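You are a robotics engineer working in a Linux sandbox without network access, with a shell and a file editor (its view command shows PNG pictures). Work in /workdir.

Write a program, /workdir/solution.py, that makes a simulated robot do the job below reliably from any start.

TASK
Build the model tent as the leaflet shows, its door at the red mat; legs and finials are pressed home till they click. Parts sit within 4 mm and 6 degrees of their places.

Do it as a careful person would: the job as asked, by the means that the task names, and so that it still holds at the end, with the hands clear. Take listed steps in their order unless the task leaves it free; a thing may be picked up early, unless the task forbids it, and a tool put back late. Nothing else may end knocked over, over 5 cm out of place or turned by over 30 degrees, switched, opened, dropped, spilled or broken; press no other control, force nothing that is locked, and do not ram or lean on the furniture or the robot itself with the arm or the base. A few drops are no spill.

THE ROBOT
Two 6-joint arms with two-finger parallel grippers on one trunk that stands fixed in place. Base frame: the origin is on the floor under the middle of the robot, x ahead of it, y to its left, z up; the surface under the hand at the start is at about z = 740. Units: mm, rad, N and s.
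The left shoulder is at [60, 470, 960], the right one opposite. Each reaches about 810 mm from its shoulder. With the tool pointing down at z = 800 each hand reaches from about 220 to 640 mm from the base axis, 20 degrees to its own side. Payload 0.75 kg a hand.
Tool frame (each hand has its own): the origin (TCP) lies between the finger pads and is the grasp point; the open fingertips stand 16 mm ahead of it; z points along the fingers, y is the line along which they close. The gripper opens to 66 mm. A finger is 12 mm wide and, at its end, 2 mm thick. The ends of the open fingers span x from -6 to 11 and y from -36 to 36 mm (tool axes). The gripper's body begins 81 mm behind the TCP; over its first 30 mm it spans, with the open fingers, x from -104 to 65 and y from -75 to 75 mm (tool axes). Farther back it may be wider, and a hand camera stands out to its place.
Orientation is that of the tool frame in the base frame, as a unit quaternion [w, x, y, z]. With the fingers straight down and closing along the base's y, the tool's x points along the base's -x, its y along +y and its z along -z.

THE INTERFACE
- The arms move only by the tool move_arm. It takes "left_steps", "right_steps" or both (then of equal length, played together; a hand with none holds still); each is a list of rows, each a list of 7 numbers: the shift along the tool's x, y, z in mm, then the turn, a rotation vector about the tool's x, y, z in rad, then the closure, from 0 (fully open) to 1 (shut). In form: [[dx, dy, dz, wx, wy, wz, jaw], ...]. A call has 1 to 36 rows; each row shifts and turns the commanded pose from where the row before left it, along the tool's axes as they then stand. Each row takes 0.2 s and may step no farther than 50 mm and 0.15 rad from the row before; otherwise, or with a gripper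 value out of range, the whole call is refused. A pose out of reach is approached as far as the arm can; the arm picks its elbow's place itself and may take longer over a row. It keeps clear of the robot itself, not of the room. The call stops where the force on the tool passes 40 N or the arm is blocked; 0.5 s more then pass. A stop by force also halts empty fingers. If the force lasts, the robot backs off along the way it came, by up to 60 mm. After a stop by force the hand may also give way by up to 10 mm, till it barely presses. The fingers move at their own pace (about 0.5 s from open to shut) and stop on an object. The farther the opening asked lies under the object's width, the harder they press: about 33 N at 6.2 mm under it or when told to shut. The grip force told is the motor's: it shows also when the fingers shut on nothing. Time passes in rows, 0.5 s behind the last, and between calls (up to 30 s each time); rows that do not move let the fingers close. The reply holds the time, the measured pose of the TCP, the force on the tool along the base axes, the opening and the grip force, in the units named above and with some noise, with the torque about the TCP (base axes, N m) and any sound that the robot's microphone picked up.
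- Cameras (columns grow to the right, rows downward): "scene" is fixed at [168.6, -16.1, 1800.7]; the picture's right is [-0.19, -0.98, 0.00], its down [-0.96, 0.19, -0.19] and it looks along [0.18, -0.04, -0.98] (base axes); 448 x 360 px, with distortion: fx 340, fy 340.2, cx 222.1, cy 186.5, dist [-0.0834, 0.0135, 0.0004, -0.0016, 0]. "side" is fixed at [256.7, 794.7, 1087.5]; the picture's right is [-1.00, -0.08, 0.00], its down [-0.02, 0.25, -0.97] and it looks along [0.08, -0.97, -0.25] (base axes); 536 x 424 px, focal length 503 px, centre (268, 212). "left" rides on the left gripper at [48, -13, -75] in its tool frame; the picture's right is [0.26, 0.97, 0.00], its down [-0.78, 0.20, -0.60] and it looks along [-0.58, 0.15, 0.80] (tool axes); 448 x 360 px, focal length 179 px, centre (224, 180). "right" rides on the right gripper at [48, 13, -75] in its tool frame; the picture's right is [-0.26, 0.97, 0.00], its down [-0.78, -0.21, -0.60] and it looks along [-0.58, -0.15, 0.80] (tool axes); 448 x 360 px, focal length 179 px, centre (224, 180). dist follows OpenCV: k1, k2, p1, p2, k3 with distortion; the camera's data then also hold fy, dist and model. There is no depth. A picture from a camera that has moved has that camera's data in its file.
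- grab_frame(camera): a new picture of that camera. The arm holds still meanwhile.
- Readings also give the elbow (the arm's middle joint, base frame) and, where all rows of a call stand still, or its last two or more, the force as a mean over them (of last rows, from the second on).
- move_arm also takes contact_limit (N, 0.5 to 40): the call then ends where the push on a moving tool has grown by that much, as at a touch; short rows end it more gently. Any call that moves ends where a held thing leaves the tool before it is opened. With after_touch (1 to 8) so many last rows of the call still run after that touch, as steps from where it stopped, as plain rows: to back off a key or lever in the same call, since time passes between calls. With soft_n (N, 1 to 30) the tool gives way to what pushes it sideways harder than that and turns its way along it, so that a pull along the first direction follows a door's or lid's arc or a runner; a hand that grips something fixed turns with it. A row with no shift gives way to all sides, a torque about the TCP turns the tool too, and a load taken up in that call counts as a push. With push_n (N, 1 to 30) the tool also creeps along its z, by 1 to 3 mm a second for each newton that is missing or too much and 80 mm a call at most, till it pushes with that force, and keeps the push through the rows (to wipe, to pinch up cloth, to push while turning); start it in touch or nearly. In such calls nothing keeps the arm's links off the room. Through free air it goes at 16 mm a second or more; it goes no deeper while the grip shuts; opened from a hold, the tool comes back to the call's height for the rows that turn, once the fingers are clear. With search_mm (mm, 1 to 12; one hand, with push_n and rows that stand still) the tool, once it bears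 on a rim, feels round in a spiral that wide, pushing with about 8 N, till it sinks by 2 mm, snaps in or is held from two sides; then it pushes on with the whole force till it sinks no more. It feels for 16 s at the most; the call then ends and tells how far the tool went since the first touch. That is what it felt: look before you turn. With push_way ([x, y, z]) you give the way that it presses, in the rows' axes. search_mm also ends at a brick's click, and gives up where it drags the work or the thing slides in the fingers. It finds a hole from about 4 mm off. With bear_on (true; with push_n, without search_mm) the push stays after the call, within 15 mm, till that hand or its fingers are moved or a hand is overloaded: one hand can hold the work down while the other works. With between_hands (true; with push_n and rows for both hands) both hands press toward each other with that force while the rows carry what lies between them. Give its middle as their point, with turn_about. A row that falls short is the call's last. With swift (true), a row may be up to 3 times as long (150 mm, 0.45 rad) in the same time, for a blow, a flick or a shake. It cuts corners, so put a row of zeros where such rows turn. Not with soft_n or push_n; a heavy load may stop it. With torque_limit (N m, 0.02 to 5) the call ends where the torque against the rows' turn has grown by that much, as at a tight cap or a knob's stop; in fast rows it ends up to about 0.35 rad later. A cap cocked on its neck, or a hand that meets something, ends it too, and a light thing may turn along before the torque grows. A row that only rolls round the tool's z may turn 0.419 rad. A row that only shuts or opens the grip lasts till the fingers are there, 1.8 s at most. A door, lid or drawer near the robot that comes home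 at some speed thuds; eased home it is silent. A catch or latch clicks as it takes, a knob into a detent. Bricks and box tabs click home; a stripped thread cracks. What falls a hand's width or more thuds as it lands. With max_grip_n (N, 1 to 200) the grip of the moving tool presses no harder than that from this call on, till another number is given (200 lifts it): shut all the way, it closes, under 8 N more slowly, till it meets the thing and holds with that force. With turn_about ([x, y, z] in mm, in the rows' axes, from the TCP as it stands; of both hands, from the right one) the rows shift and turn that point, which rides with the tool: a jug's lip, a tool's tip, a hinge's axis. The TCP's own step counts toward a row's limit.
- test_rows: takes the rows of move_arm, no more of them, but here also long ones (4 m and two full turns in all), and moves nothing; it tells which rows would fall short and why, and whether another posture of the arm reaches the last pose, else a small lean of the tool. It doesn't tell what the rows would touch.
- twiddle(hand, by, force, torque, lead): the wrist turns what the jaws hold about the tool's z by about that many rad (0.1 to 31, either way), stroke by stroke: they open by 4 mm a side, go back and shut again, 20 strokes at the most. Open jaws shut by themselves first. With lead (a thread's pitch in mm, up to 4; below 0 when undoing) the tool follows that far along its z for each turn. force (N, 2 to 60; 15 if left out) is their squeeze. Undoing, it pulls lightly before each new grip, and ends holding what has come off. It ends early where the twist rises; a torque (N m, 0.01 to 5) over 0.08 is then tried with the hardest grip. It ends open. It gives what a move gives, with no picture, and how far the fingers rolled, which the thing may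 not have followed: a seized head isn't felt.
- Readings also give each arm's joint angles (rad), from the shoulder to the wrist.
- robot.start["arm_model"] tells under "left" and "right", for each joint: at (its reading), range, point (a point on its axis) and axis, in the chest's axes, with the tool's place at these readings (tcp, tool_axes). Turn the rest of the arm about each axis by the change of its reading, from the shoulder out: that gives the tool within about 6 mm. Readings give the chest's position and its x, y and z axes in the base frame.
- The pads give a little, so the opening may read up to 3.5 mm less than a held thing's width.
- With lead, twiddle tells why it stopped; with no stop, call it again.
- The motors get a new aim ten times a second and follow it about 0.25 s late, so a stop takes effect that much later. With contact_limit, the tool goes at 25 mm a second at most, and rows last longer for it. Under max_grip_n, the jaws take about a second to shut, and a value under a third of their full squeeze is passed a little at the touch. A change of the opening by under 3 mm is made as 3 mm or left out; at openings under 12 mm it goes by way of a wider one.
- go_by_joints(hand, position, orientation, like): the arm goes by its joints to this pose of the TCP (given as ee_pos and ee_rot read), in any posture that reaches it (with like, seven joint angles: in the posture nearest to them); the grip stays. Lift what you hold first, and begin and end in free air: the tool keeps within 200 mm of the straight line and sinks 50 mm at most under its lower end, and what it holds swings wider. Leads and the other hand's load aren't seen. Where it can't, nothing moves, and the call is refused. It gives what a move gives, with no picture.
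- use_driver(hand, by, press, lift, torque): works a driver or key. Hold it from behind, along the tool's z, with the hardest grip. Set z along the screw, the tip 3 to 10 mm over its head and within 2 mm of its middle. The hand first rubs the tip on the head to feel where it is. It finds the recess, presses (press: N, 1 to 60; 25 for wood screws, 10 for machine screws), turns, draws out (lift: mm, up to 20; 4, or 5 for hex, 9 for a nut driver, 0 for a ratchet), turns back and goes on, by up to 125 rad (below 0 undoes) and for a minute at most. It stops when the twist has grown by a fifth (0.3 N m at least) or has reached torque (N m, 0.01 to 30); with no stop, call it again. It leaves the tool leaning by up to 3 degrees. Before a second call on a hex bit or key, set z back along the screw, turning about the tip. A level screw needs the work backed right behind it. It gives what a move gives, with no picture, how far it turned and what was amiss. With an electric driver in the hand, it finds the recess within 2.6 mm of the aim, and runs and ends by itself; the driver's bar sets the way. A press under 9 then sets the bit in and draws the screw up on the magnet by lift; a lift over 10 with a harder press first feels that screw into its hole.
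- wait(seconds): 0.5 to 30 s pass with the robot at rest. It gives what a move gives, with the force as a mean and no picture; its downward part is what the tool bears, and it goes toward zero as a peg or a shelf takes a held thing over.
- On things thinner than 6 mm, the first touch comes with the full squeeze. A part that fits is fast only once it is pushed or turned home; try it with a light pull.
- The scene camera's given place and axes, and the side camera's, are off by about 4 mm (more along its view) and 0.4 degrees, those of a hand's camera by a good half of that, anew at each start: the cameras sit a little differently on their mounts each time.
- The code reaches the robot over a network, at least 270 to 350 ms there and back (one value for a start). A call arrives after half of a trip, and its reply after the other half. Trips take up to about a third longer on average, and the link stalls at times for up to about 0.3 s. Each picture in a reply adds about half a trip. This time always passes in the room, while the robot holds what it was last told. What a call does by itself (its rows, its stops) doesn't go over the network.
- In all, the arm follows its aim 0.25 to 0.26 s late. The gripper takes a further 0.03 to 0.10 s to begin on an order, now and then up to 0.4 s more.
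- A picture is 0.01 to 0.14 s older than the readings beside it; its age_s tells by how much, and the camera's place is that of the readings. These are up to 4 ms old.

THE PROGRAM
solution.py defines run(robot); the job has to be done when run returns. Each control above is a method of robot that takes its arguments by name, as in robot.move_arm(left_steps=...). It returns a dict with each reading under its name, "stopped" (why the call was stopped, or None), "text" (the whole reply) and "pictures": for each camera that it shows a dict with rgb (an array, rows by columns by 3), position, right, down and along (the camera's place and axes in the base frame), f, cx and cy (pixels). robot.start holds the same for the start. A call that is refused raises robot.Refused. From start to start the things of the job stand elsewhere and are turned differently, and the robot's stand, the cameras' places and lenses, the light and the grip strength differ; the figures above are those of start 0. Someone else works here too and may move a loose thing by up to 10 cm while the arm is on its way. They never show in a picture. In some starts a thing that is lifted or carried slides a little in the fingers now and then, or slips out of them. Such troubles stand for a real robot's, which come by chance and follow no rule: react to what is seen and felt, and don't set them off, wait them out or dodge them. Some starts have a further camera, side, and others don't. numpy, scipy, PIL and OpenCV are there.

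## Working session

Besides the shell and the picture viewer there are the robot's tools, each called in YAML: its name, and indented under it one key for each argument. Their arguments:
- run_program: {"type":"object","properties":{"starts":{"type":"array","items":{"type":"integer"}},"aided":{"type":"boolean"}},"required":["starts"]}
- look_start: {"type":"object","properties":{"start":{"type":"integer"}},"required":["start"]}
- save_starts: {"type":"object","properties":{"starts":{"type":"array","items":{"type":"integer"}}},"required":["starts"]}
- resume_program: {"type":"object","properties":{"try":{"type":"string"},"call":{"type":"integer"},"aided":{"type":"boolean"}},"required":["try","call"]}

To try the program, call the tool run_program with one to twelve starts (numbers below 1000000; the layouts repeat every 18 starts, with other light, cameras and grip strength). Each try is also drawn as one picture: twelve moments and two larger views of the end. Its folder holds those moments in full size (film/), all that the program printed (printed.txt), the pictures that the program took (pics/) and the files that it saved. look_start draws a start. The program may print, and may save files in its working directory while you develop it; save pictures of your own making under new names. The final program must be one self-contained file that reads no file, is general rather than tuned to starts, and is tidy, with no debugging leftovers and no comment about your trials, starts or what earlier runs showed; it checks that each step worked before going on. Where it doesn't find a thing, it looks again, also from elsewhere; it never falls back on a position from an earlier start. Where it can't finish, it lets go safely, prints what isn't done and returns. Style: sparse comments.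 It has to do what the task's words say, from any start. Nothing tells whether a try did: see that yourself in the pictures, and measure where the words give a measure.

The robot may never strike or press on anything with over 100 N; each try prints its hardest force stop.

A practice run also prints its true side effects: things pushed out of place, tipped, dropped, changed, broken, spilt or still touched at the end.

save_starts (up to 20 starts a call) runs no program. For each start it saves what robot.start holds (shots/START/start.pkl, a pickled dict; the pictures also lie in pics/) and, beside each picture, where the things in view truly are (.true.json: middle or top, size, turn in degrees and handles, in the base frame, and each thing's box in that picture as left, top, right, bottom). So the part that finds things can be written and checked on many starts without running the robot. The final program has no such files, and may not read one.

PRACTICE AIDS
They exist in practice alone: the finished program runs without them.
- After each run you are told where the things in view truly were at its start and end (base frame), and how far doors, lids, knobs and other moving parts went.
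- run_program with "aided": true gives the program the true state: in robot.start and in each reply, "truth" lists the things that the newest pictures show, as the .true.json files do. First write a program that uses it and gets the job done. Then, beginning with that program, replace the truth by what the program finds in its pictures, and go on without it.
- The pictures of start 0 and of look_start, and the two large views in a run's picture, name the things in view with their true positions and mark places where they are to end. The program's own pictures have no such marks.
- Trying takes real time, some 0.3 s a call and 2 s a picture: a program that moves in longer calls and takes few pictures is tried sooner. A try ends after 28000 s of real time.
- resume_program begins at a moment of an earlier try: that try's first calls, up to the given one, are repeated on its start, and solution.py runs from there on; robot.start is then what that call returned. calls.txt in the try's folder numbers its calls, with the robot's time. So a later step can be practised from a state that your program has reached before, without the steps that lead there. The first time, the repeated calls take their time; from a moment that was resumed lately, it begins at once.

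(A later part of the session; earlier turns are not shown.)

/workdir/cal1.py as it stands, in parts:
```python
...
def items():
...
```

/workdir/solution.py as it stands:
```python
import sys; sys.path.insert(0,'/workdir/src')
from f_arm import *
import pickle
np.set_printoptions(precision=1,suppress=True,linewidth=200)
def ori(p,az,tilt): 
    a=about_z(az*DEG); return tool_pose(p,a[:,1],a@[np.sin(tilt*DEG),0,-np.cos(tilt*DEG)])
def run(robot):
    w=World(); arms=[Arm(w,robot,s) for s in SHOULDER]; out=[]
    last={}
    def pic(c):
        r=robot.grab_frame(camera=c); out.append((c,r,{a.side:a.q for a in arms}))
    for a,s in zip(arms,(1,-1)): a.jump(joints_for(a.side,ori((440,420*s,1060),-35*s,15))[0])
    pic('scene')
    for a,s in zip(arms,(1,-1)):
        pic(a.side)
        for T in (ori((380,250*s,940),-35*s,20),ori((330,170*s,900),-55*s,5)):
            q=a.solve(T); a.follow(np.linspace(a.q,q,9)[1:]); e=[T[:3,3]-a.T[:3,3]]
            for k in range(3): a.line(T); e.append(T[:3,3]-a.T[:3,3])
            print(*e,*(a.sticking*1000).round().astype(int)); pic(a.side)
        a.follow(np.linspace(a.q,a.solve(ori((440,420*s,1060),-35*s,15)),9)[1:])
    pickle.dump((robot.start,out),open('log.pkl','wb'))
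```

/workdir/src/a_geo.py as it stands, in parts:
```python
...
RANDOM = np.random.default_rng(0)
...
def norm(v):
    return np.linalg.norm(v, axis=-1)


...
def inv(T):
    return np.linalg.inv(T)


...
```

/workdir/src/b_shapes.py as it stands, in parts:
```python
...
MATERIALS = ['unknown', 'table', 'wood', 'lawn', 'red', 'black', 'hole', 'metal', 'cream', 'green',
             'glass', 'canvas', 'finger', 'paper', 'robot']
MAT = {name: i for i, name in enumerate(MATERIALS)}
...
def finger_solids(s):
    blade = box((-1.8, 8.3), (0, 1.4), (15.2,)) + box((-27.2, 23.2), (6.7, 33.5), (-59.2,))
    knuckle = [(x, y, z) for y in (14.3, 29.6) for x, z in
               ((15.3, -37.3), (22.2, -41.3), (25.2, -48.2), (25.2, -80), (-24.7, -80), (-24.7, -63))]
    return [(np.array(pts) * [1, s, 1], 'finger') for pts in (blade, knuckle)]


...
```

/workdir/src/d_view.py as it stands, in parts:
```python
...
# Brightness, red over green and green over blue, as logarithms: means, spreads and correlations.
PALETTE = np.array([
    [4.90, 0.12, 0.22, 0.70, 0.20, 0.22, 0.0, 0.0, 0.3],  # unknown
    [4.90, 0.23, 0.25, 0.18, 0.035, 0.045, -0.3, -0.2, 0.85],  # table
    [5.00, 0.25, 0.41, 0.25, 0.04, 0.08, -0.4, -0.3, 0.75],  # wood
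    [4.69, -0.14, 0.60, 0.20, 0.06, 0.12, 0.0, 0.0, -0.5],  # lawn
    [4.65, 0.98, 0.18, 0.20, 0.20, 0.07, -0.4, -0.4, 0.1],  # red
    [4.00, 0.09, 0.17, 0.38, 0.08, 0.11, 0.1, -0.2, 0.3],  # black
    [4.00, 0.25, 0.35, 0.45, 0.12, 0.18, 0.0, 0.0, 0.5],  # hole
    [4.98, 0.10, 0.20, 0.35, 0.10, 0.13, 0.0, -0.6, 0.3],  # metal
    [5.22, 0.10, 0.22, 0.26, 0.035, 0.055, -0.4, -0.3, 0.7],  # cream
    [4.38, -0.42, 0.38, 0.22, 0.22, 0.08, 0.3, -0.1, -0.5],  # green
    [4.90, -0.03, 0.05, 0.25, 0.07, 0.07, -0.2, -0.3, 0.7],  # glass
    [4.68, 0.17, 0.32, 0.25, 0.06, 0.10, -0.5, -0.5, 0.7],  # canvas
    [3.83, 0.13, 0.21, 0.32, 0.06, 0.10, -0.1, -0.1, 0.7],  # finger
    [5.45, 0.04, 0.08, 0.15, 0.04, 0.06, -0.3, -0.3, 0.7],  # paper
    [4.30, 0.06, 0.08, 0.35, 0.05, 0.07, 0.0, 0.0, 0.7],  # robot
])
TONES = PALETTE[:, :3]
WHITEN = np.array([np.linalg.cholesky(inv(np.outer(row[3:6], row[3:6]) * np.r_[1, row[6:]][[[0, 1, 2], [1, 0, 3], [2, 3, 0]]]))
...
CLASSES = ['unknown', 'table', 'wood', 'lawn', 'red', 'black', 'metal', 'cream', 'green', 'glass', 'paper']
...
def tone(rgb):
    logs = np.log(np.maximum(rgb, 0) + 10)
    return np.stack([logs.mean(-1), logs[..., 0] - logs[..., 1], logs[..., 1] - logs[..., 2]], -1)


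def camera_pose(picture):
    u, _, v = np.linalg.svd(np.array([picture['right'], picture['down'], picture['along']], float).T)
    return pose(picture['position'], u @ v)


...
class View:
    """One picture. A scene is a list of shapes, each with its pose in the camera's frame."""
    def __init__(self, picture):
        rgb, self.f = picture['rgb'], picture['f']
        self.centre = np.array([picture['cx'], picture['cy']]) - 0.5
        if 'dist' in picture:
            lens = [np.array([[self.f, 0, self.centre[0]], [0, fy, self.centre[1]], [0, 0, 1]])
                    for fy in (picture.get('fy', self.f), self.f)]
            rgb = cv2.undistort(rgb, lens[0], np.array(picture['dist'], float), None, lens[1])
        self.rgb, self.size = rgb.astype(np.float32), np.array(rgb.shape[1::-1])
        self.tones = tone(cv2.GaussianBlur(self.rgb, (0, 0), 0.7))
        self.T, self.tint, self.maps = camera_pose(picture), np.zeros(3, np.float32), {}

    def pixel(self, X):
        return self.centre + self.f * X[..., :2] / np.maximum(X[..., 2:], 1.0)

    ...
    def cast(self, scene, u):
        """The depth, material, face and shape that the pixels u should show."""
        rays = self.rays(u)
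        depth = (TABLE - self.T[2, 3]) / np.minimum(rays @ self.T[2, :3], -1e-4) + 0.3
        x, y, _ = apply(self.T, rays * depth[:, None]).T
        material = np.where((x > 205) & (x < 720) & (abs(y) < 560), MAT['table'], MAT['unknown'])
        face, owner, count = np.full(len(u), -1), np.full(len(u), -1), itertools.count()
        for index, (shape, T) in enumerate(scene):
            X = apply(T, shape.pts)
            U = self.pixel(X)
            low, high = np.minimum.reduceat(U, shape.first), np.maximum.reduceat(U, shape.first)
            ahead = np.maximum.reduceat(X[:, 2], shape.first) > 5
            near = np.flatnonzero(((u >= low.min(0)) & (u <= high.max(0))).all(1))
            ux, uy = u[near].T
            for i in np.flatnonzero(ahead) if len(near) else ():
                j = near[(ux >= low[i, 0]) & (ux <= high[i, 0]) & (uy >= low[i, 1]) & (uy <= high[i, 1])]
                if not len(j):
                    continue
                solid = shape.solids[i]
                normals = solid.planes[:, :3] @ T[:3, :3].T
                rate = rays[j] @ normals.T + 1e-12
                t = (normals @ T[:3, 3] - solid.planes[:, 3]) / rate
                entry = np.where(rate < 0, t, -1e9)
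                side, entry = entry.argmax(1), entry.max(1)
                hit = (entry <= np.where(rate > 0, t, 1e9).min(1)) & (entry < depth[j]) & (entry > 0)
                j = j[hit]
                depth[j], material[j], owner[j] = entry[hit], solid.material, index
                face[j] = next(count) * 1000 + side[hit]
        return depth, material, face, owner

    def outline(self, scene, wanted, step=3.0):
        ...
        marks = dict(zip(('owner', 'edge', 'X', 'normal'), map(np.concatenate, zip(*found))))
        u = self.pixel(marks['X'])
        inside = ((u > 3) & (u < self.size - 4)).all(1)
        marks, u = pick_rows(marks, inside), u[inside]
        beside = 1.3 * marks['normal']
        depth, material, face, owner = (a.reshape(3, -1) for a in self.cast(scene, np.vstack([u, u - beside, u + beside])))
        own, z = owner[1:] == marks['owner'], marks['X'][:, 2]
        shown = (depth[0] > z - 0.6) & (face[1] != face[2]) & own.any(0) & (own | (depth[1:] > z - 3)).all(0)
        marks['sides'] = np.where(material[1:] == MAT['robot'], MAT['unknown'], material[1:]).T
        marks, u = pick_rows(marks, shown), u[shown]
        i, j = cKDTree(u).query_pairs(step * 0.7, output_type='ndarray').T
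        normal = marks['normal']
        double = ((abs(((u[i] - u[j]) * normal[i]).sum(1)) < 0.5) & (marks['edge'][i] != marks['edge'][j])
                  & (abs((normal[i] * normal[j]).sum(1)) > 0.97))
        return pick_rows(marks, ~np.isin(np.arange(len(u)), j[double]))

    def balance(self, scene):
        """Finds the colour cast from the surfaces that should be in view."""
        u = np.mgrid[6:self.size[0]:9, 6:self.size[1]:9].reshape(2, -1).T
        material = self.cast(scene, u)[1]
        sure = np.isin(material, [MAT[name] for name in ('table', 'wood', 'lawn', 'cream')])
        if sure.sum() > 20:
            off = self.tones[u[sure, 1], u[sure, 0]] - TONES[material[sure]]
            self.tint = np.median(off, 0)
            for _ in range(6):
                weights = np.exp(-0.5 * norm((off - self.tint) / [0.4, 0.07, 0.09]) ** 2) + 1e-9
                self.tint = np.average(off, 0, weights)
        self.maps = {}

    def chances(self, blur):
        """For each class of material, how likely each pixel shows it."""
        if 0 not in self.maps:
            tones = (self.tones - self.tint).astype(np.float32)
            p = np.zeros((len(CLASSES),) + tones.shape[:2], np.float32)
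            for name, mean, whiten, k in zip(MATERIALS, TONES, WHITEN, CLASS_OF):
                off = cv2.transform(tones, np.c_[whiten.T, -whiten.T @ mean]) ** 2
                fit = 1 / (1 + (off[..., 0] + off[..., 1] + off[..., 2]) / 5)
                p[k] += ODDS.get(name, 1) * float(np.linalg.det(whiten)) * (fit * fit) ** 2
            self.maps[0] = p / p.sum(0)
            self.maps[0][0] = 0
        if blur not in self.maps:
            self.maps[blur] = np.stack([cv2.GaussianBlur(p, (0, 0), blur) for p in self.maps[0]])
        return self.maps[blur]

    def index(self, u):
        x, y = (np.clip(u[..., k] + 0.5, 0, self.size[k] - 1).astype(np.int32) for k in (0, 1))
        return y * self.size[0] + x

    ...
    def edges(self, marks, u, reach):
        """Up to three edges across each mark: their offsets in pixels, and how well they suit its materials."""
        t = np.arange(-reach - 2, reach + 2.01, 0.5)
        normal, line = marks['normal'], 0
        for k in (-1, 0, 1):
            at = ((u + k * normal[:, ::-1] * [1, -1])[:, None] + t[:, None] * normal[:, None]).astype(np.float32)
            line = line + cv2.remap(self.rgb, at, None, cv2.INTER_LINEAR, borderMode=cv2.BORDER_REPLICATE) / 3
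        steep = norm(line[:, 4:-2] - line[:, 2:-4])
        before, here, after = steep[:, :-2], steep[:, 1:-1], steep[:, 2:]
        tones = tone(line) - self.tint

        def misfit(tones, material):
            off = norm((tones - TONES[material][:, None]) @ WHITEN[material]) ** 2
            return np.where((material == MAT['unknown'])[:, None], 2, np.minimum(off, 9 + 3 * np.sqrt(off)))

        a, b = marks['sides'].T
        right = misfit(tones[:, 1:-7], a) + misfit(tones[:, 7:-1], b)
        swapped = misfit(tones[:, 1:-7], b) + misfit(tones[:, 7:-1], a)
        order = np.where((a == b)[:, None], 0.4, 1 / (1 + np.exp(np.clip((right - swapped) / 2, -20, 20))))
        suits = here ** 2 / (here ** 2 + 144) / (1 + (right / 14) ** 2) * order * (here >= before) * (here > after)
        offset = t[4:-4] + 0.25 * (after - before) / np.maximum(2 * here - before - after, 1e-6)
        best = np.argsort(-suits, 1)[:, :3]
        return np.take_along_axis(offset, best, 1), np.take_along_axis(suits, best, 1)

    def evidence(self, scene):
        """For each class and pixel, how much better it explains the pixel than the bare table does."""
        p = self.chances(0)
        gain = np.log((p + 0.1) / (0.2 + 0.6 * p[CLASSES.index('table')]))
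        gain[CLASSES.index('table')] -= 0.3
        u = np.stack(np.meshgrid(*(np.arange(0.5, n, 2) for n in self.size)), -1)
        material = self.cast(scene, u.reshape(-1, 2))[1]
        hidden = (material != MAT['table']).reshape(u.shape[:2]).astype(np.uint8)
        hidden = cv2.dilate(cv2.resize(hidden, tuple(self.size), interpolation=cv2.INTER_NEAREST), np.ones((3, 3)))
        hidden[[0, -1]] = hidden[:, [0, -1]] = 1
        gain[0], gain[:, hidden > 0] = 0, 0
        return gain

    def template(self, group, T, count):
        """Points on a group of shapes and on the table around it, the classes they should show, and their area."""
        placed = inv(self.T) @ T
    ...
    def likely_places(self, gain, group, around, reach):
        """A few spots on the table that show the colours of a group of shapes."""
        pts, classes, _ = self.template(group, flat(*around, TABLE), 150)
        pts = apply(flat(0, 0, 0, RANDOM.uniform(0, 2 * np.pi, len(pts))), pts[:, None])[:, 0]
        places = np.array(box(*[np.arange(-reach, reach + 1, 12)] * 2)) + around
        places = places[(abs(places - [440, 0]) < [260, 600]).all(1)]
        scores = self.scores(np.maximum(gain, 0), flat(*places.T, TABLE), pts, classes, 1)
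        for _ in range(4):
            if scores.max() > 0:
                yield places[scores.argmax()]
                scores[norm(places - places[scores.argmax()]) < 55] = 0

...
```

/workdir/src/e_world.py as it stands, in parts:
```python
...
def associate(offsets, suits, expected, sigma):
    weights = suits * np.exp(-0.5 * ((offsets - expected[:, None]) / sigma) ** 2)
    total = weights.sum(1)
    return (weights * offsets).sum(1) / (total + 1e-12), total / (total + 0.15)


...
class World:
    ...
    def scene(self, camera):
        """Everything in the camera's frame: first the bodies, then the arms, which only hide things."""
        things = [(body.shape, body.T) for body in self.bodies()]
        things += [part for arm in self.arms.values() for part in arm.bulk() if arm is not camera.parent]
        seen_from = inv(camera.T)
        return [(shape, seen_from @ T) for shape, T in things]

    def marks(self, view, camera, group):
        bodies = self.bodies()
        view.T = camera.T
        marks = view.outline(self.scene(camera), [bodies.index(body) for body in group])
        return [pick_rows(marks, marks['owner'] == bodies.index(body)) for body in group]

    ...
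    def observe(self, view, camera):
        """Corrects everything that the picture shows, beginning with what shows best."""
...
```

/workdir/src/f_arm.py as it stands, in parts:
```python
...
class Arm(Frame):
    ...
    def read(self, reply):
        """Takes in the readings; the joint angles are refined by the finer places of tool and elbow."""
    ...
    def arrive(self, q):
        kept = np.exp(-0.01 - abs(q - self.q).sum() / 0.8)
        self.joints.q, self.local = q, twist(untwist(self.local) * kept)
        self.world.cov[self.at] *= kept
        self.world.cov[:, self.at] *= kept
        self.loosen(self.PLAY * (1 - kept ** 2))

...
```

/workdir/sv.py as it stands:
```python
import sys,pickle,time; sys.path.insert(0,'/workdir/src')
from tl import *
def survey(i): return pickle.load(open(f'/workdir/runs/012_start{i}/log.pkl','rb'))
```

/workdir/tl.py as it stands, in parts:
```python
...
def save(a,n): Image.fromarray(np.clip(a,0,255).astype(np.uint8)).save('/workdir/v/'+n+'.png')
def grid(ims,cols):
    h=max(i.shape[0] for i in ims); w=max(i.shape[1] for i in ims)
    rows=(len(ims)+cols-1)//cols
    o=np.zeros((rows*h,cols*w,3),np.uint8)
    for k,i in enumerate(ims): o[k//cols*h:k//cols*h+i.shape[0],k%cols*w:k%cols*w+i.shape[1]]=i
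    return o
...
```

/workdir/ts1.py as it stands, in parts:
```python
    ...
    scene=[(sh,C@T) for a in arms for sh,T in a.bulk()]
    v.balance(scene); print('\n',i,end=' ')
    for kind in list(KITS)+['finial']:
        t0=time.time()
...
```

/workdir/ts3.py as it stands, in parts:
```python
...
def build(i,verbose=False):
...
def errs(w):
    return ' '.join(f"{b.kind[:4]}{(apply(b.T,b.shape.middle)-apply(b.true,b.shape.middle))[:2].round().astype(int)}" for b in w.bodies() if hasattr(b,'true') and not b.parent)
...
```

View /workdir/v/a.png

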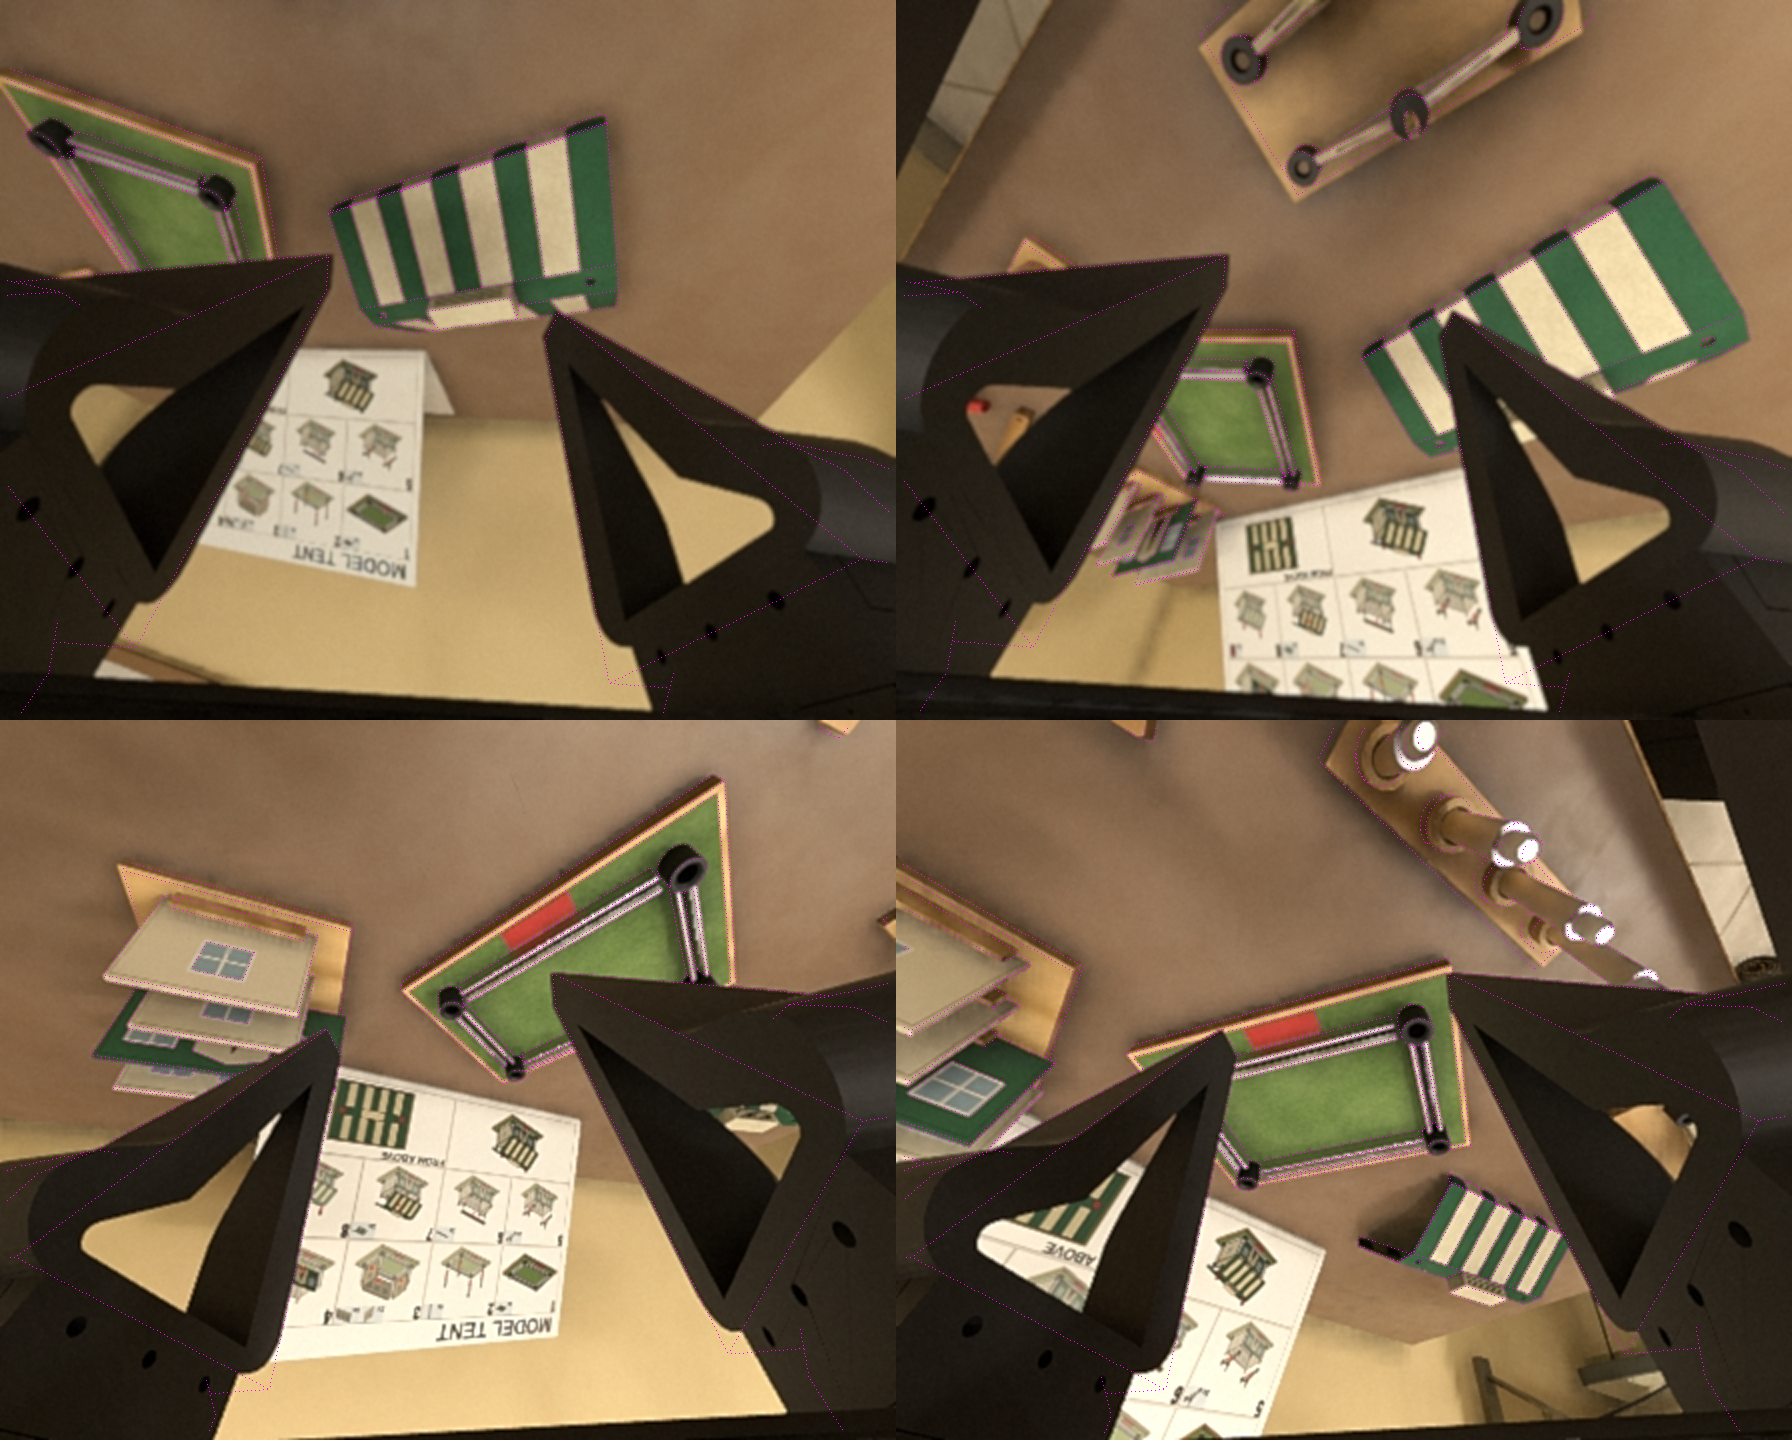

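```bash
cd /workdir; python3 - <<'E'
s=open('src/b_shapes.py').read()
s=s.replace("""    return [(np.array(pts) * [1, s, 1], 'finger') for pts in (blade, knuckle)]""",
"""    tip, root = np.array(blade).reshape(2, 4, 3)
    waist = tip + (root - tip) * 0.7
    return [(np.vstack(pts) * [1, s, 1], material) for pts, material in
            (((tip, waist), 'finger'), ((waist, root), 'robot'), (knuckle, 'robot'))]""")
open('src/b_shapes.py','w').write(s)
s=open('src/d_view.py').read()
s=s.replace("""        marks['sides'] = np.where(""","""        of_robot = np.isin(material[1:], [MAT['finger'], MAT['robot']])
        shown &= ~of_robot.all(0) & ~(own & (material[1:] == MAT['robot'])).any(0)
        marks['sides'] = np.where(""")
open('src/d_view.py','w').write(s)
E
cat > pal2.py <<'E'
from ts3 import *
S={m:[] for m in range(len(MATERIALS))}
for i in range(18,27):
    s,o,w,arms,cam=build(i,True)
    for c,r,q in o:
        for a in arms.values(): a.arrive(q[a.side])
        v=View(r['pictures'][c]); C=cam if c=='scene' else arms[c].camera
        f=w.observe(v,C); v.T=C.T
        u=np.mgrid[0:448,0:360].reshape(2,-1).T
        m=v.cast(w.scene(C),u)[1].reshape(448,360).T.astype(np.uint8); t=v.tones-v.tint
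        pure=cv2.dilate(m,np.ones((3,3)))==cv2.erode(m,np.ones((3,3)))
        for k in S:
            x=t[(m==k)&pure]
            if len(x): S[k].append(x[RANDOM.permutation(len(x))[:300]])
    print(errs(w))
for k,x in S.items():
    if not x: continue
    x=np.vstack(x); mu=np.median(x,0); C=np.cov(x.T)
    for _ in range(30):
        d=np.einsum('ni,ij,nj->n',x-mu,inv(C),x-mu); wt=8/(5+d); mu=np.average(x,0,wt); C=((x-mu).T*wt)@(x-mu)/len(x)
    sd=np.sqrt(np.diag(C)); R=C/np.outer(sd,sd)
    print(MATERIALS[k].ljust(8),len(x),np.r_[mu,sd,R[0,1],R[0,2],R[1,2]].round(3).tolist())
E
time python3 pal2.py
```

```text
left [(89, 0.44), (80, 0.73)] [ 0.8  1.2 -4.5  0.   0.1  0. ] [0.5 0.4 0.6 0.2 0.3 0.1]
right [(83, 0.85), (88, 0.51)] [ 2.8  1.3 -3.8  0.1  0.  -0.1] [0.5 0.3 0.5 0.2 0.3 0.1]
wall[-4 -7] gabl[ 3 -3] leg [-1 -1] fini[-4 -5] fini[0 0] roof[ 3 -5] ridg[-3 -4] base[ 0 -5]
left [(88, 0.46), (87, 0.55)] [-2.9 -0.3 -3.3  0.1 -0.1  0. ] [0.5 0.3 0.5 0.2 0.3 0.1]
right [(86, 0.75), (93, 0.48)] [ 1.4  0.6 -0.3  0.   0.   0.1] [0.5 0.3 0.5 0.2 0.3 0.1]
wall[ 6 -2] gabl[7 0] leg [6 1] fini[ 8 -2] fini[ 7 -3] roof[6 1] ridg[7 0] base[6 0]
left [(88, 0.66), (82, 0.72)] [ 0.6 -1.9 -5.8  0.1  0.   0. ] [0.5 0.3 0.6 0.2 0.3 0.1]
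right [(84, 0.74), (90, 0.55)] [ 1.3 -0.5 -2.9 -0.   0.1 -0.1] [0.5 0.3 0.5 0.2 0.3 0.1]
wall[-6  0] gabl[-5  2] leg [-6  2] fini[-4  2] fini[-9  1] roof[-5  2] ridg[-6  1] base[-5  2]
left [(96, 0.58), (86, 0.62)] [-0.8  1.6  0.1  0.1 -0.  -0.3] [0.4 0.3 0.5 0.2 0.3 0.1]
right [(84, 0.64), (94, 0.5)] [-0.5  1.6 -1.  -0.2 -0.   0.1] [0.5 0.3 0.5 0.2 0.3 0.1]
wall[ 1 -5] gabl[ 5 -4] leg [ 2 -4] fini[-1 -8] fini[-1 -2] roof[ 3 -5] ridg[ 1 -5] base[ 2 -5]
left [(98, 0.41), (86, 0.75)] [ 2.1  1.6  1.   0.1  0.1 -0.3] [0.4 0.3 0.5 0.2 0.3 0.1]
right [(87, 0.73), (98, 0.42)] [-1.7  0.2  1.7 -0.  -0.1 -0.1] [0.4 0.3 0.5 0.2 0.3 0.1]
wall[2 0] gabl[ 0 -1] leg [ 0 -1] fini[-2  0] fini[ 1 -1] roof[-1  0] ridg[0 0] base[1 0]
left [(98, 0.47), (90, 0.74)] [ 0.2 -2.5  1.1  0.1  0.  -0. ] [0.5 0.3 0.5 0.2 0.3 0.1]
right [(88, 0.85), (97, 0.5)] [ 0.5  0.6  1.8 -0.   0.1 -0. ] [0.4 0.3 0.5 0.2 0.3 0.1]
wall[ 0 -1] gabl[7 2] leg [2 4] fini[-1 -2] fini[-2  5] roof[3 1] ridg[0 1] base[2 1]
left [(100, 0.35), (93, 0.68)] [ 0.7  2.2  4.3  0.1  0.  -0.1] [0.4 0.4 0.5 0.2 0.3 0.1]
right [(87, 0.83), (99, 0.37)] [-0.   0.   0.5  0.1 -0.   0. ] [0.4 0.3 0.5 0.2 0.3 0.1]
wall[-2  0] gabl[-1  0] leg [-1  0] fini[-3  1] fini[-1  1] roof[-1  0] ridg[-3 -1] base[ 0 -1]
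left [(91, 0.46), (86, 0.6)] [-2.3 -0.6 -1.9  0.  -0.1  0. ] [0.5 0.3 0.6 0.2 0.3 0.1]
right [(90, 0.73), (99, 0.36)] [-2.1  0.2  2.7  0.1 -0.1  0. ] [0.4 0.3 0.5 0.2 0.3 0.1]
wall[2 0] gabl[-1  2] leg [1 1] fini[-2  3] fini[-2 -1] roof[0 2] ridg[1 2] base[1 3]
left [(99, 0.54), (88, 0.7)] [-0.  -1.2  0.4  0.2  0.  -0.1] [0.5 0.3 0.5 0.2 0.3 0.1]
right [(93, 0.76), (101, 0.46)] [-0.   1.2  6.3  0.1  0.1  0.2] [0.4 0.3 0.4 0.2 0.2 0.1]
wall[ 0 -5] gabl[5 0] leg [ 1 -1] fini[ 4 -1] fini[-1 -4] roof[ 5 -2] ridg[ 0 -3] base[ 3 -2]
unknown  18900 [5.189, 0.145, 0.273, 0.324, 0.059, 0.114, -0.511, -0.307, 0.83]
table    18900 [4.905, 0.228, 0.252, 0.111, 0.024, 0.033, -0.708, -0.588, 0.877]
wood     18900 [4.955, 0.258, 0.41, 0.223, 0.033, 0.064, -0.761, -0.594, 0.842]
lawn     18851 [4.783, -0.114, 0.547, 0.103, 0.018, 0.028, -0.08, 0.148, -0.22]
red      8129 [4.703, 0.922, 0.187, 0.156, 0.094, 0.048, -0.506, -0.672, 0.183]
black    15616 [3.951, 0.092, 0.189, 0.377, 0.06, 0.113, 0.172, -0.485, 0.016]
hole     69 [3.727, 0.441, 0.654, 0.321, 0.079, 0.172, -0.627, 0.039, 0.184]
metal    16357 [4.885, 0.082, 0.236, 0.251, 0.09, 0.106, 0.084, -0.837, -0.086]
cream    18900 [5.287, 0.115, 0.222, 0.206, 0.023, 0.032, -0.799, -0.702, 0.858]
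green    18385 [4.406, -0.338, 0.372, 0.177, 0.076, 0.034, -0.415, -0.605, 0.222]
glass    8186 [4.979, -0.007, 0.076, 0.195, 0.034, 0.038, -0.154, -0.468, 0.801]
canvas   3247 [4.776, 0.178, 0.285, 0.123, 0.021, 0.038, -0.631, -0.617, 0.862]
finger   16440 [3.857, 0.152, 0.239, 0.2, 0.033, 0.062, 0.065, 0.098, 0.706]
robot    18900 [3.887, 0.146, 0.242, 0.436, 0.034, 0.074, -0.128, -0.01, 0.765]
real	0m18.618s
user	0m34.183s
sys	0m0.268s
```

```bash
cd /workdir; cat > ts4.py <<'E'
from ts3 import *
ims=[]
for i in (20,24):
    s,o,w,arms,cam=build(i)
    for x in ('left','right'):
        a=arms[x]; v=View(o[1 if x=='left' else 4][1]['pictures'][x]); v.T=a.camera.T; v.balance(w.scene(a.camera))
        print(v.f,v.centre,a.opening,a.mount[:3].round(2).tolist())
        im=up(v.rgb.astype(np.uint8),3); im=(255*(im/255.)**.6).astype(np.uint8)
        for m in w.marks(v,a.camera,a.fingers):
            u=v.pixel(m['X']); off,su=v.edges(m,u,3); o2,wt=associate(off,su,np.zeros(len(u)),.7)
            for p,n,d,k in zip(u,m['normal'],o2,wt): cv2.circle(im,tuple(((p+.5)*3-.5).round().astype(int)),1,(0,255,0) if k>.4 else (255,0,0),-1)
        ims.append(im[330:900,150:1150])
save(cv2.resize(grid(ims,2),None,fx=.75,fy=.75,interpolation=cv2.INTER_AREA),'a')
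E
python3 ts4.py
```

```text
179.1 [223.5 179.5] 66.0 [[0.26, -0.78, -0.58, 47.25], [0.97, 0.21, 0.15, -12.05], [0.0, -0.6, 0.8, -74.95]]
179.1 [223.5 179.5] 66.0 [[-0.26, -0.77, -0.58, 48.65], [0.97, -0.21, -0.15, 12.42], [0.0, -0.6, 0.8, -75.45]]
179.1 [223.5 179.5] 66.0 [[0.26, -0.77, -0.58, 48.38], [0.97, 0.2, 0.15, -13.13], [-0.0, -0.6, 0.8, -74.97]]
179.1 [223.5 179.5] 66.0 [[-0.26, -0.77, -0.58, 47.29], [0.97, -0.21, -0.15, 12.14], [-0.0, -0.6, 0.8, -75.45]]
```

View /workdir/v/a.png

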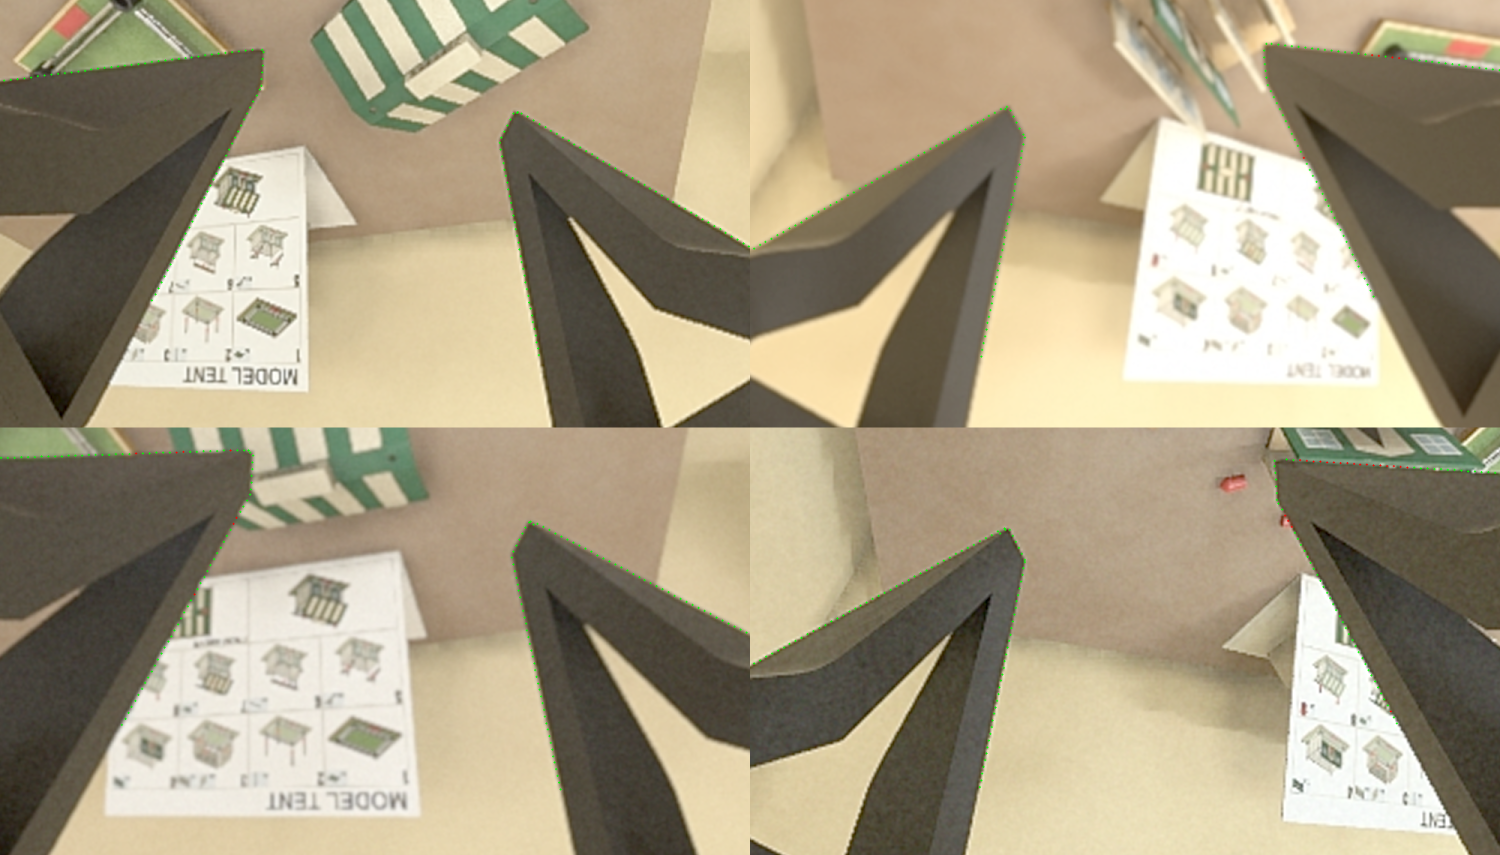

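```bash
cd /workdir; python3 - <<'E'
s=open('src/d_view.py').read()
a=s.index("PALETTE = np.array(["); b=s.index("TONES =")
s=s[:a]+'''PALETTE = np.array([
    [4.90, 0.12, 0.22, 0.70, 0.20, 0.22, 0.0, 0.0, 0.3],  # unknown
    [4.90, 0.228, 0.252, 0.16, 0.026, 0.033, -0.6, -0.5, 0.8],  # table
    [5.00, 0.25, 0.39, 0.25, 0.036, 0.068, -0.6, -0.5, 0.8],  # wood
    [4.74, -0.12, 0.57, 0.18, 0.05, 0.08, 0.0, 0.0, -0.3],  # lawn
    [4.70, 0.90, 0.19, 0.20, 0.18, 0.07, -0.4, -0.5, 0.1],  # red
    [4.00, 0.09, 0.18, 0.38, 0.08, 0.11, 0.1, -0.3, 0.2],  # black
    [3.90, 0.30, 0.42, 0.45, 0.14, 0.22, -0.2, 0.0, 0.5],  # hole
    [4.96, 0.10, 0.22, 0.35, 0.10, 0.13, 0.0, -0.6, 0.2],  # metal
    [5.24, 0.115, 0.225, 0.26, 0.032, 0.048, -0.55, -0.45, 0.75],  # cream
    [4.40, -0.37, 0.37, 0.21, 0.17, 0.07, 0.0, -0.3, -0.2],  # green
    [4.94, -0.01, 0.07, 0.24, 0.055, 0.06, -0.2, -0.4, 0.7],  # glass
    [4.73, 0.175, 0.30, 0.22, 0.05, 0.08, -0.5, -0.5, 0.75],  # canvas
    [3.85, 0.15, 0.23, 0.30, 0.055, 0.09, 0.0, 0.0, 0.7],  # finger
    [5.45, 0.04, 0.08, 0.15, 0.04, 0.06, -0.3, -0.3, 0.7],  # paper
    [4.10, 0.09, 0.14, 0.42, 0.06, 0.10, 0.0, 0.0, 0.7],  # robot
])
'''+s[b:]
a=s.index("    def balance(self, scene):"); b=s.index("    def chances(")
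s=s[:a]+'''    def balance(self, scene):
        """Finds the colour cast from the surfaces that should be in view, and how the table's gloss varies it."""
        u = np.stack(np.meshgrid(*(np.arange(4, n, 8) for n in self.size)), -1)
        material = self.cast(scene, u.reshape(-1, 2))[1].reshape(u.shape[:2])
        off = self.tones[u[..., 1], u[..., 0]] - TONES[material]
        sure = np.isin(material, [MAT[name] for name in ('table', 'wood', 'lawn', 'cream')])
        self.tint, gloss, self.maps = np.zeros(3), np.zeros_like(off), {}
        if sure.sum() > 20:
            self.tint = np.median(off[sure], 0)
            for _ in range(6):
                weights = np.exp(-0.5 * norm((off[sure] - self.tint) / [0.4, 0.07, 0.09]) ** 2) + 1e-9
                self.tint = np.average(off[sure], 0, weights)
        off -= self.tint
        for _ in range(4):
            weights = np.exp(-0.5 * norm((off - gloss) / [0.25, 0.04, 0.04]) ** 2) * (material == MAT['table'])
            sums = cv2.GaussianBlur(np.dstack([off * weights[..., None], weights]), (0, 0), 2)
            gloss = sums[..., :3] / (sums[..., 3:] + 0.03)
        self.tint = cv2.resize((self.tint + gloss).astype(np.float32), tuple(self.size))

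'''+s[b:]
s=s.replace("tones = tone(line) - self.tint\n","tones = tone(line) - self.tint.reshape(-1, 3)[self.index(u), None]\n")
s=s.replace("self.T, self.tint, self.maps = camera_pose(picture), np.zeros(3, np.float32), {}","self.T = camera_pose(picture)")
a=s.index("        u = np.stack(np.meshgrid(*(np.arange(0.5, n, 2)"); b=s.index("        gain[0], gain[:, hidden > 0] = 0, 0")
s=s[:a]+'''        u = np.stack(np.meshgrid(*(np.arange(0.5, n, 2) for n in self.size)), -1)
        bare = (self.cast(scene, u.reshape(-1, 2))[1] == MAT['table']).reshape(u.shape[:2]).astype(np.uint8)
        bare = cv2.resize(bare, tuple(self.size), interpolation=cv2.INTER_NEAREST)
        plain = cv2.erode(bare * (self.chances(1)[CLASSES.index('table')] > 0.6), np.ones((7, 7)))
        top = np.zeros_like(bare)
        if plain.any():
            cv2.fillConvexPoly(top, cv2.convexHull(cv2.findNonZero(plain)), 1)
        hidden = 1 - cv2.erode(bare, np.ones((3, 3))) * cv2.dilate(top, np.ones((5, 5)))
        hidden[[0, -1]] = hidden[:, [0, -1]] = 1
'''+s[b:]
s=s.replace("(x > 205) & (x < 720) & (abs(y) < 560)","(x > 195) & (x < 790) & (abs(y) < 600)")
s=s.replace("places = places[(abs(places - [440, 0]) < [260, 600]).all(1)]","places = places[(abs(places - [470, 0]) < [280, 600]).all(1)]")
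open('src/d_view.py','w').write(s)
s=open('ts1.py').read()
s=s.replace("print('\\n',i,end=' ')","print('\\n',i,end=' ')")
open('ts1.py','w').write(s)
E
time python3 ts1.py 18 19 20 21 22 23 24 25 26; python3 - <<'E'
from ts1 import *
COL=np.array([(0,0,0),(90,60,50),(255,170,0),(100,220,60),(255,0,0),(30,30,30),(120,160,255),(255,255,170),(0,110,70),(0,255,255),(255,255,255)],float)
ims=[]
for i in (20,21,22,24,25,26):
    s,o=survey(i); c,r,q=o[0]; v=View(r['pictures'][c]); v.balance([])
    p=v.chances(0); g=v.evidence([]); im=np.tensordot(p,COL,(0,0)); im[g[2]==0]*=.5; ims+=[im.astype(np.uint8)]
save(grid(ims,3),'b')
E
```

```text
 18 leaf 0.4 [ 660. -107.] base 0.9 [5 0] roof 1.0 [7 0] wall 0.75 [3 0] gabl 0.63 [7 0] leg  0.52 [5 0] ridg 0.64 [6 1] fini 0.32 [4 2] fini 0.29 [  8 -22] 
 19 leaf 0.36 [666.  27.] base 0.94 [4 0] roof 0.72 [5 0] wall 0.76 [4 0] gabl 0.66 [4 1] leg  0.38 [3 0] ridg 0.67 [4 0] fini 0.3 [  3 177] fini 0.26 [ 9 40] 
 20 leaf 0.27 [670. -38.] base 0.92 [3 1] roof 0.37 [17  4] wall 0.79 [5 0] gabl 0.56 [2 0] leg  0.3 [5 0] ridg 0.74 [5 1] fini 0.3 [10 27] fini 0.27 [5 4] 
 21 leaf 0.18 [706.  98.] base 0.84 [2 0] roof 0.89 [2 1] wall 0.67 [3 0] gabl 0.41 [4 1] leg  0.22 [4 1] ridg 0.46 [2 1] fini 0.27 [ 3 10] fini 0.31 [ 4 -6] 
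 22 leaf 0.11 [ 732. -110.] base 0.92 [12  0] roof 0.92 [12  0] wall 0.66 [10  0] gabl 0.67 [11 -1] leg  0.37 [13 -1] ridg 0.46 [10  0] fini 0.45 [6 5] fini 0.28 [  9 172] 
 23 leaf 0.39 [660. -63.] base 0.88 [6 0] roof 0.94 [ 7 -1] wall 0.77 [ 7 -1] gabl 0.25 [ 6 -1] leg  0.51 [4 0] ridg 0.6 [7 0] fini 0.31 [  5 168] fini 0.24 [  9 100] 
 24 leaf 0.27 [686.  99.] base 0.9 [8 1] roof 1.02 [7 0] wall 0.8 [ 7 -1] gabl 0.57 [7 1] leg  0.45 [9 0] ridg 0.81 [9 1] fini 0.3 [  9 -15] fini 0.25 [ 12 172] 
 25 leaf 0.3 [661. 126.] base 0.95 [1 0] roof 0.87 [1 1] wall 0.71 [1 0] gabl 0.63 [1 0] leg  0.17 [ 5 -1] ridg 0.73 [1 0] fini 0.44 [5 3] fini 0.35 [  4 -17] 
 26 leaf 0.09 [754. -68.] base 0.85 [13 -1] roof 1.02 [13  0] wall 0.55 [13  1] gabl 0.24 [13 -1] leg  0.56 [13 -1] ridg 0.52 [14  0] fini 0.3 [ 9 -8] fini 0.31 [ 12 166] 
real	0m38.646s
user	0m37.913s
sys	0m0.697s
```

View /workdir/v/b.png

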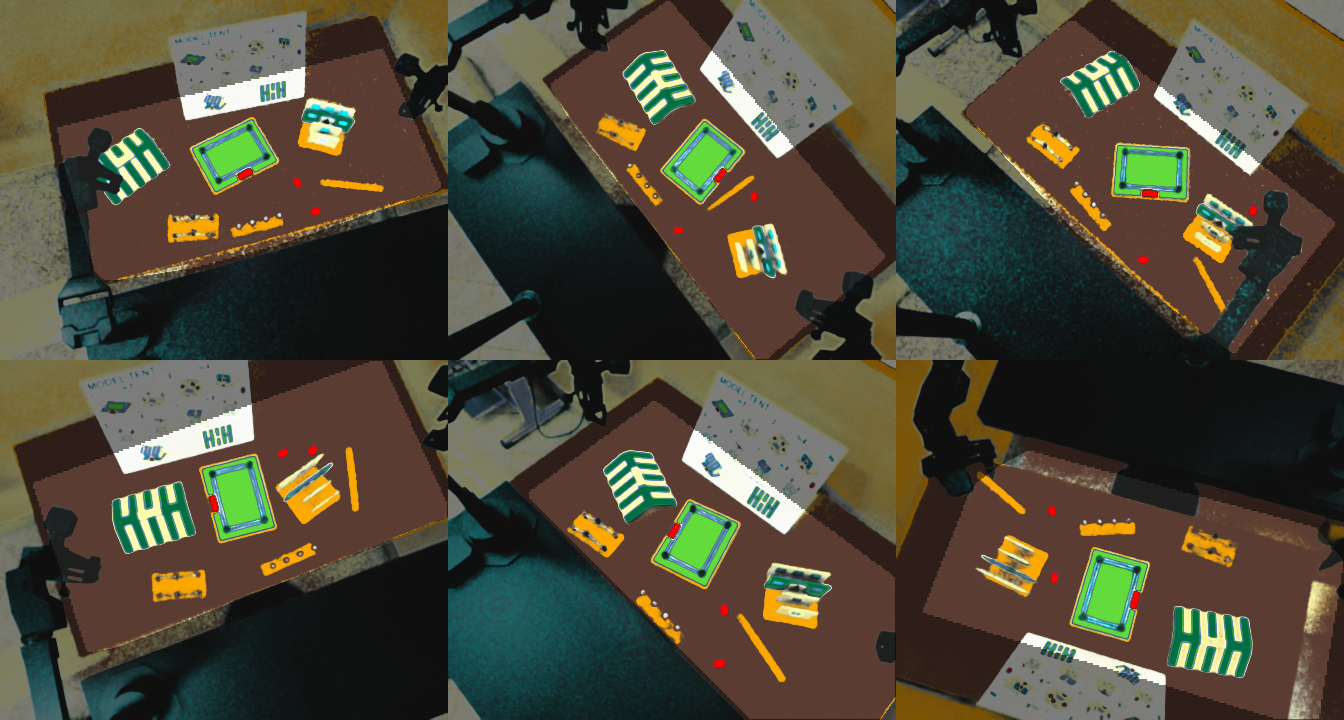

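```bash
cd /workdir; ls runs; cat id1.py | head -50; cat runs/011*/solution.py | head -60; cat arm0.py | head -70
```

```text
002_start4
003_start4
004_start4
005_start0
006_start0
007_start0
008_start0
009_start0
010_start0
011_start5
012_start18
012_start19
012_start20
012_start21
012_start22
012_start23
012_start24
012_start25
012_start26
from arm0 import *; from lib0 import q2R; import kin,pickle,glob
np.set_printoptions(precision=2,suppress=True,linewidth=200)
for h in('left','right'):
  E=[];Tq=[];G=[]
  for f in sorted(glob.glob('runs/00[6-9]*/log.pkl')):
    for t,r in pickle.load(open(f,'rb')):
        if 'cmd' in r and not r['pictures'] and r['cmd'][0]==h and not r['stopped'] and 'reach' not in r['text']:
            _,p,R=r['cmd']; q=q6(h,r[h+'_joint angles']); qc=kin.ik(h,p,R)
            if qc is None: continue
            T,J,e=chain(h,q); G.append(np.r_[gap(T,pose(r[h+'_ee_pos'],q2R(r[h+'_ee_rot'])))*[1,1,1,1e3,1e3,1e3],np.array(r[h+'_elbow'])-e])
            if q[4]<0: continue
            E.append(q6(h,qc)-q); Tq.append(-J.T@np.r_[np.array(r[h+'_contact_force'])/1000,r[h+'_torque']])
  E=np.array(E);Tq=np.array(Tq); G=np.array(G); print(h,len(E),G.mean(0),G.std(0))
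  for j in range(6): 
    k=np.polyfit(E[:,j],Tq[:,j],1); print(j,k,np.corrcoef(E[:,j],Tq[:,j])[0,1].round(2),np.percentile(E[:,j]*1000,[5,25,50,75,95]),np.percentile(Tq[:,j],[5,25,50,75,95]))
import sys; sys.path.insert(0,'/workdir')
from lib1 import *
def run(robot):
    R=A(robot,'right')
    T0=pose((500,-300,900),ori(0,0)); R.jump(shifted(T0,[0,0,30])); R.go(T0)
    def step(T,tag,n=1,still=2,**kw):
        q=ik6('right',T); Q=[R.qc+(q-R.qc)*min(1,(i+1)/n) for i in range(n+still)]; r=R.play(Q,tag,**kw)
        g=gap(T,chain('right',R.q)[0]); print(tag,r['time_s'],(T[:3,3]-T0[:3,3]).round(2),g[:3].round(1),(g[3:]*1000).round(0),((R.qc-R.q)*1000).round(0),r['right_contact_force'])
    for i in range(8): step(shifted(T0,[0,.02*(i%2),0]),'tiny')
    for i in range(12): step(shifted(T0,[0,.4*i,0]),'y')
    for i in range(12): step(shifted(T0,[0,5,-1.*i]),'z')
    for i in range(6): step(shifted(T0,[0,5,-16-5.*i]),'z5',n=5)
    for i in range(12): step(shifted(T0,[0,5,-38+3.*i]),'up')
    for i in range(10): step(shifted(T0,[1.*i,5,0]),'x')
    for i in range(10): step(shifted(T0,[8-1.*i,5,0]),'-x')
from geo import *
SHOULDER={'left':np.array([60.,470,960]),'right':np.array([60.,-470,960])}
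UPPER,CRANK,FORE,WRIST=305.8,0.1962,300.0,199.7
def Rz(a): c,s=np.cos(a),np.sin(a); return np.array([[c,-s,0],[s,c,0],[0,0,1]])
def Ry(a): c,s=np.cos(a),np.sin(a); return np.array([[c,0,s],[0,1,0],[-s,0,c]])
def chain(h,q):
    R0=Rz(q[0]); s=SHOULDER[h]; e=s+R0@Ry(q[1]+CRANK)[:,2]*UPPER; R3=R0@Ry(q[1]+q[2]); w=e+R3[:,2]*FORE
    R4=R3@Rz(q[3]); R=R4@Ry(q[4])@Rz(q[5]); p=w+R[:,2]*WRIST
    A=np.array([UP,R0[:,1],R0[:,1],R3[:,2],R4[:,1],R[:,2]]); O=np.array([s,s,e,w,w,w])
    return pose(p,R),np.vstack([np.cross(A,p-O).T,A.T]),e
def q6(h,q):
    s=-1 if h=='left' else 1
    return np.delete(q,2)*[s,1,1,s,1,s]
```

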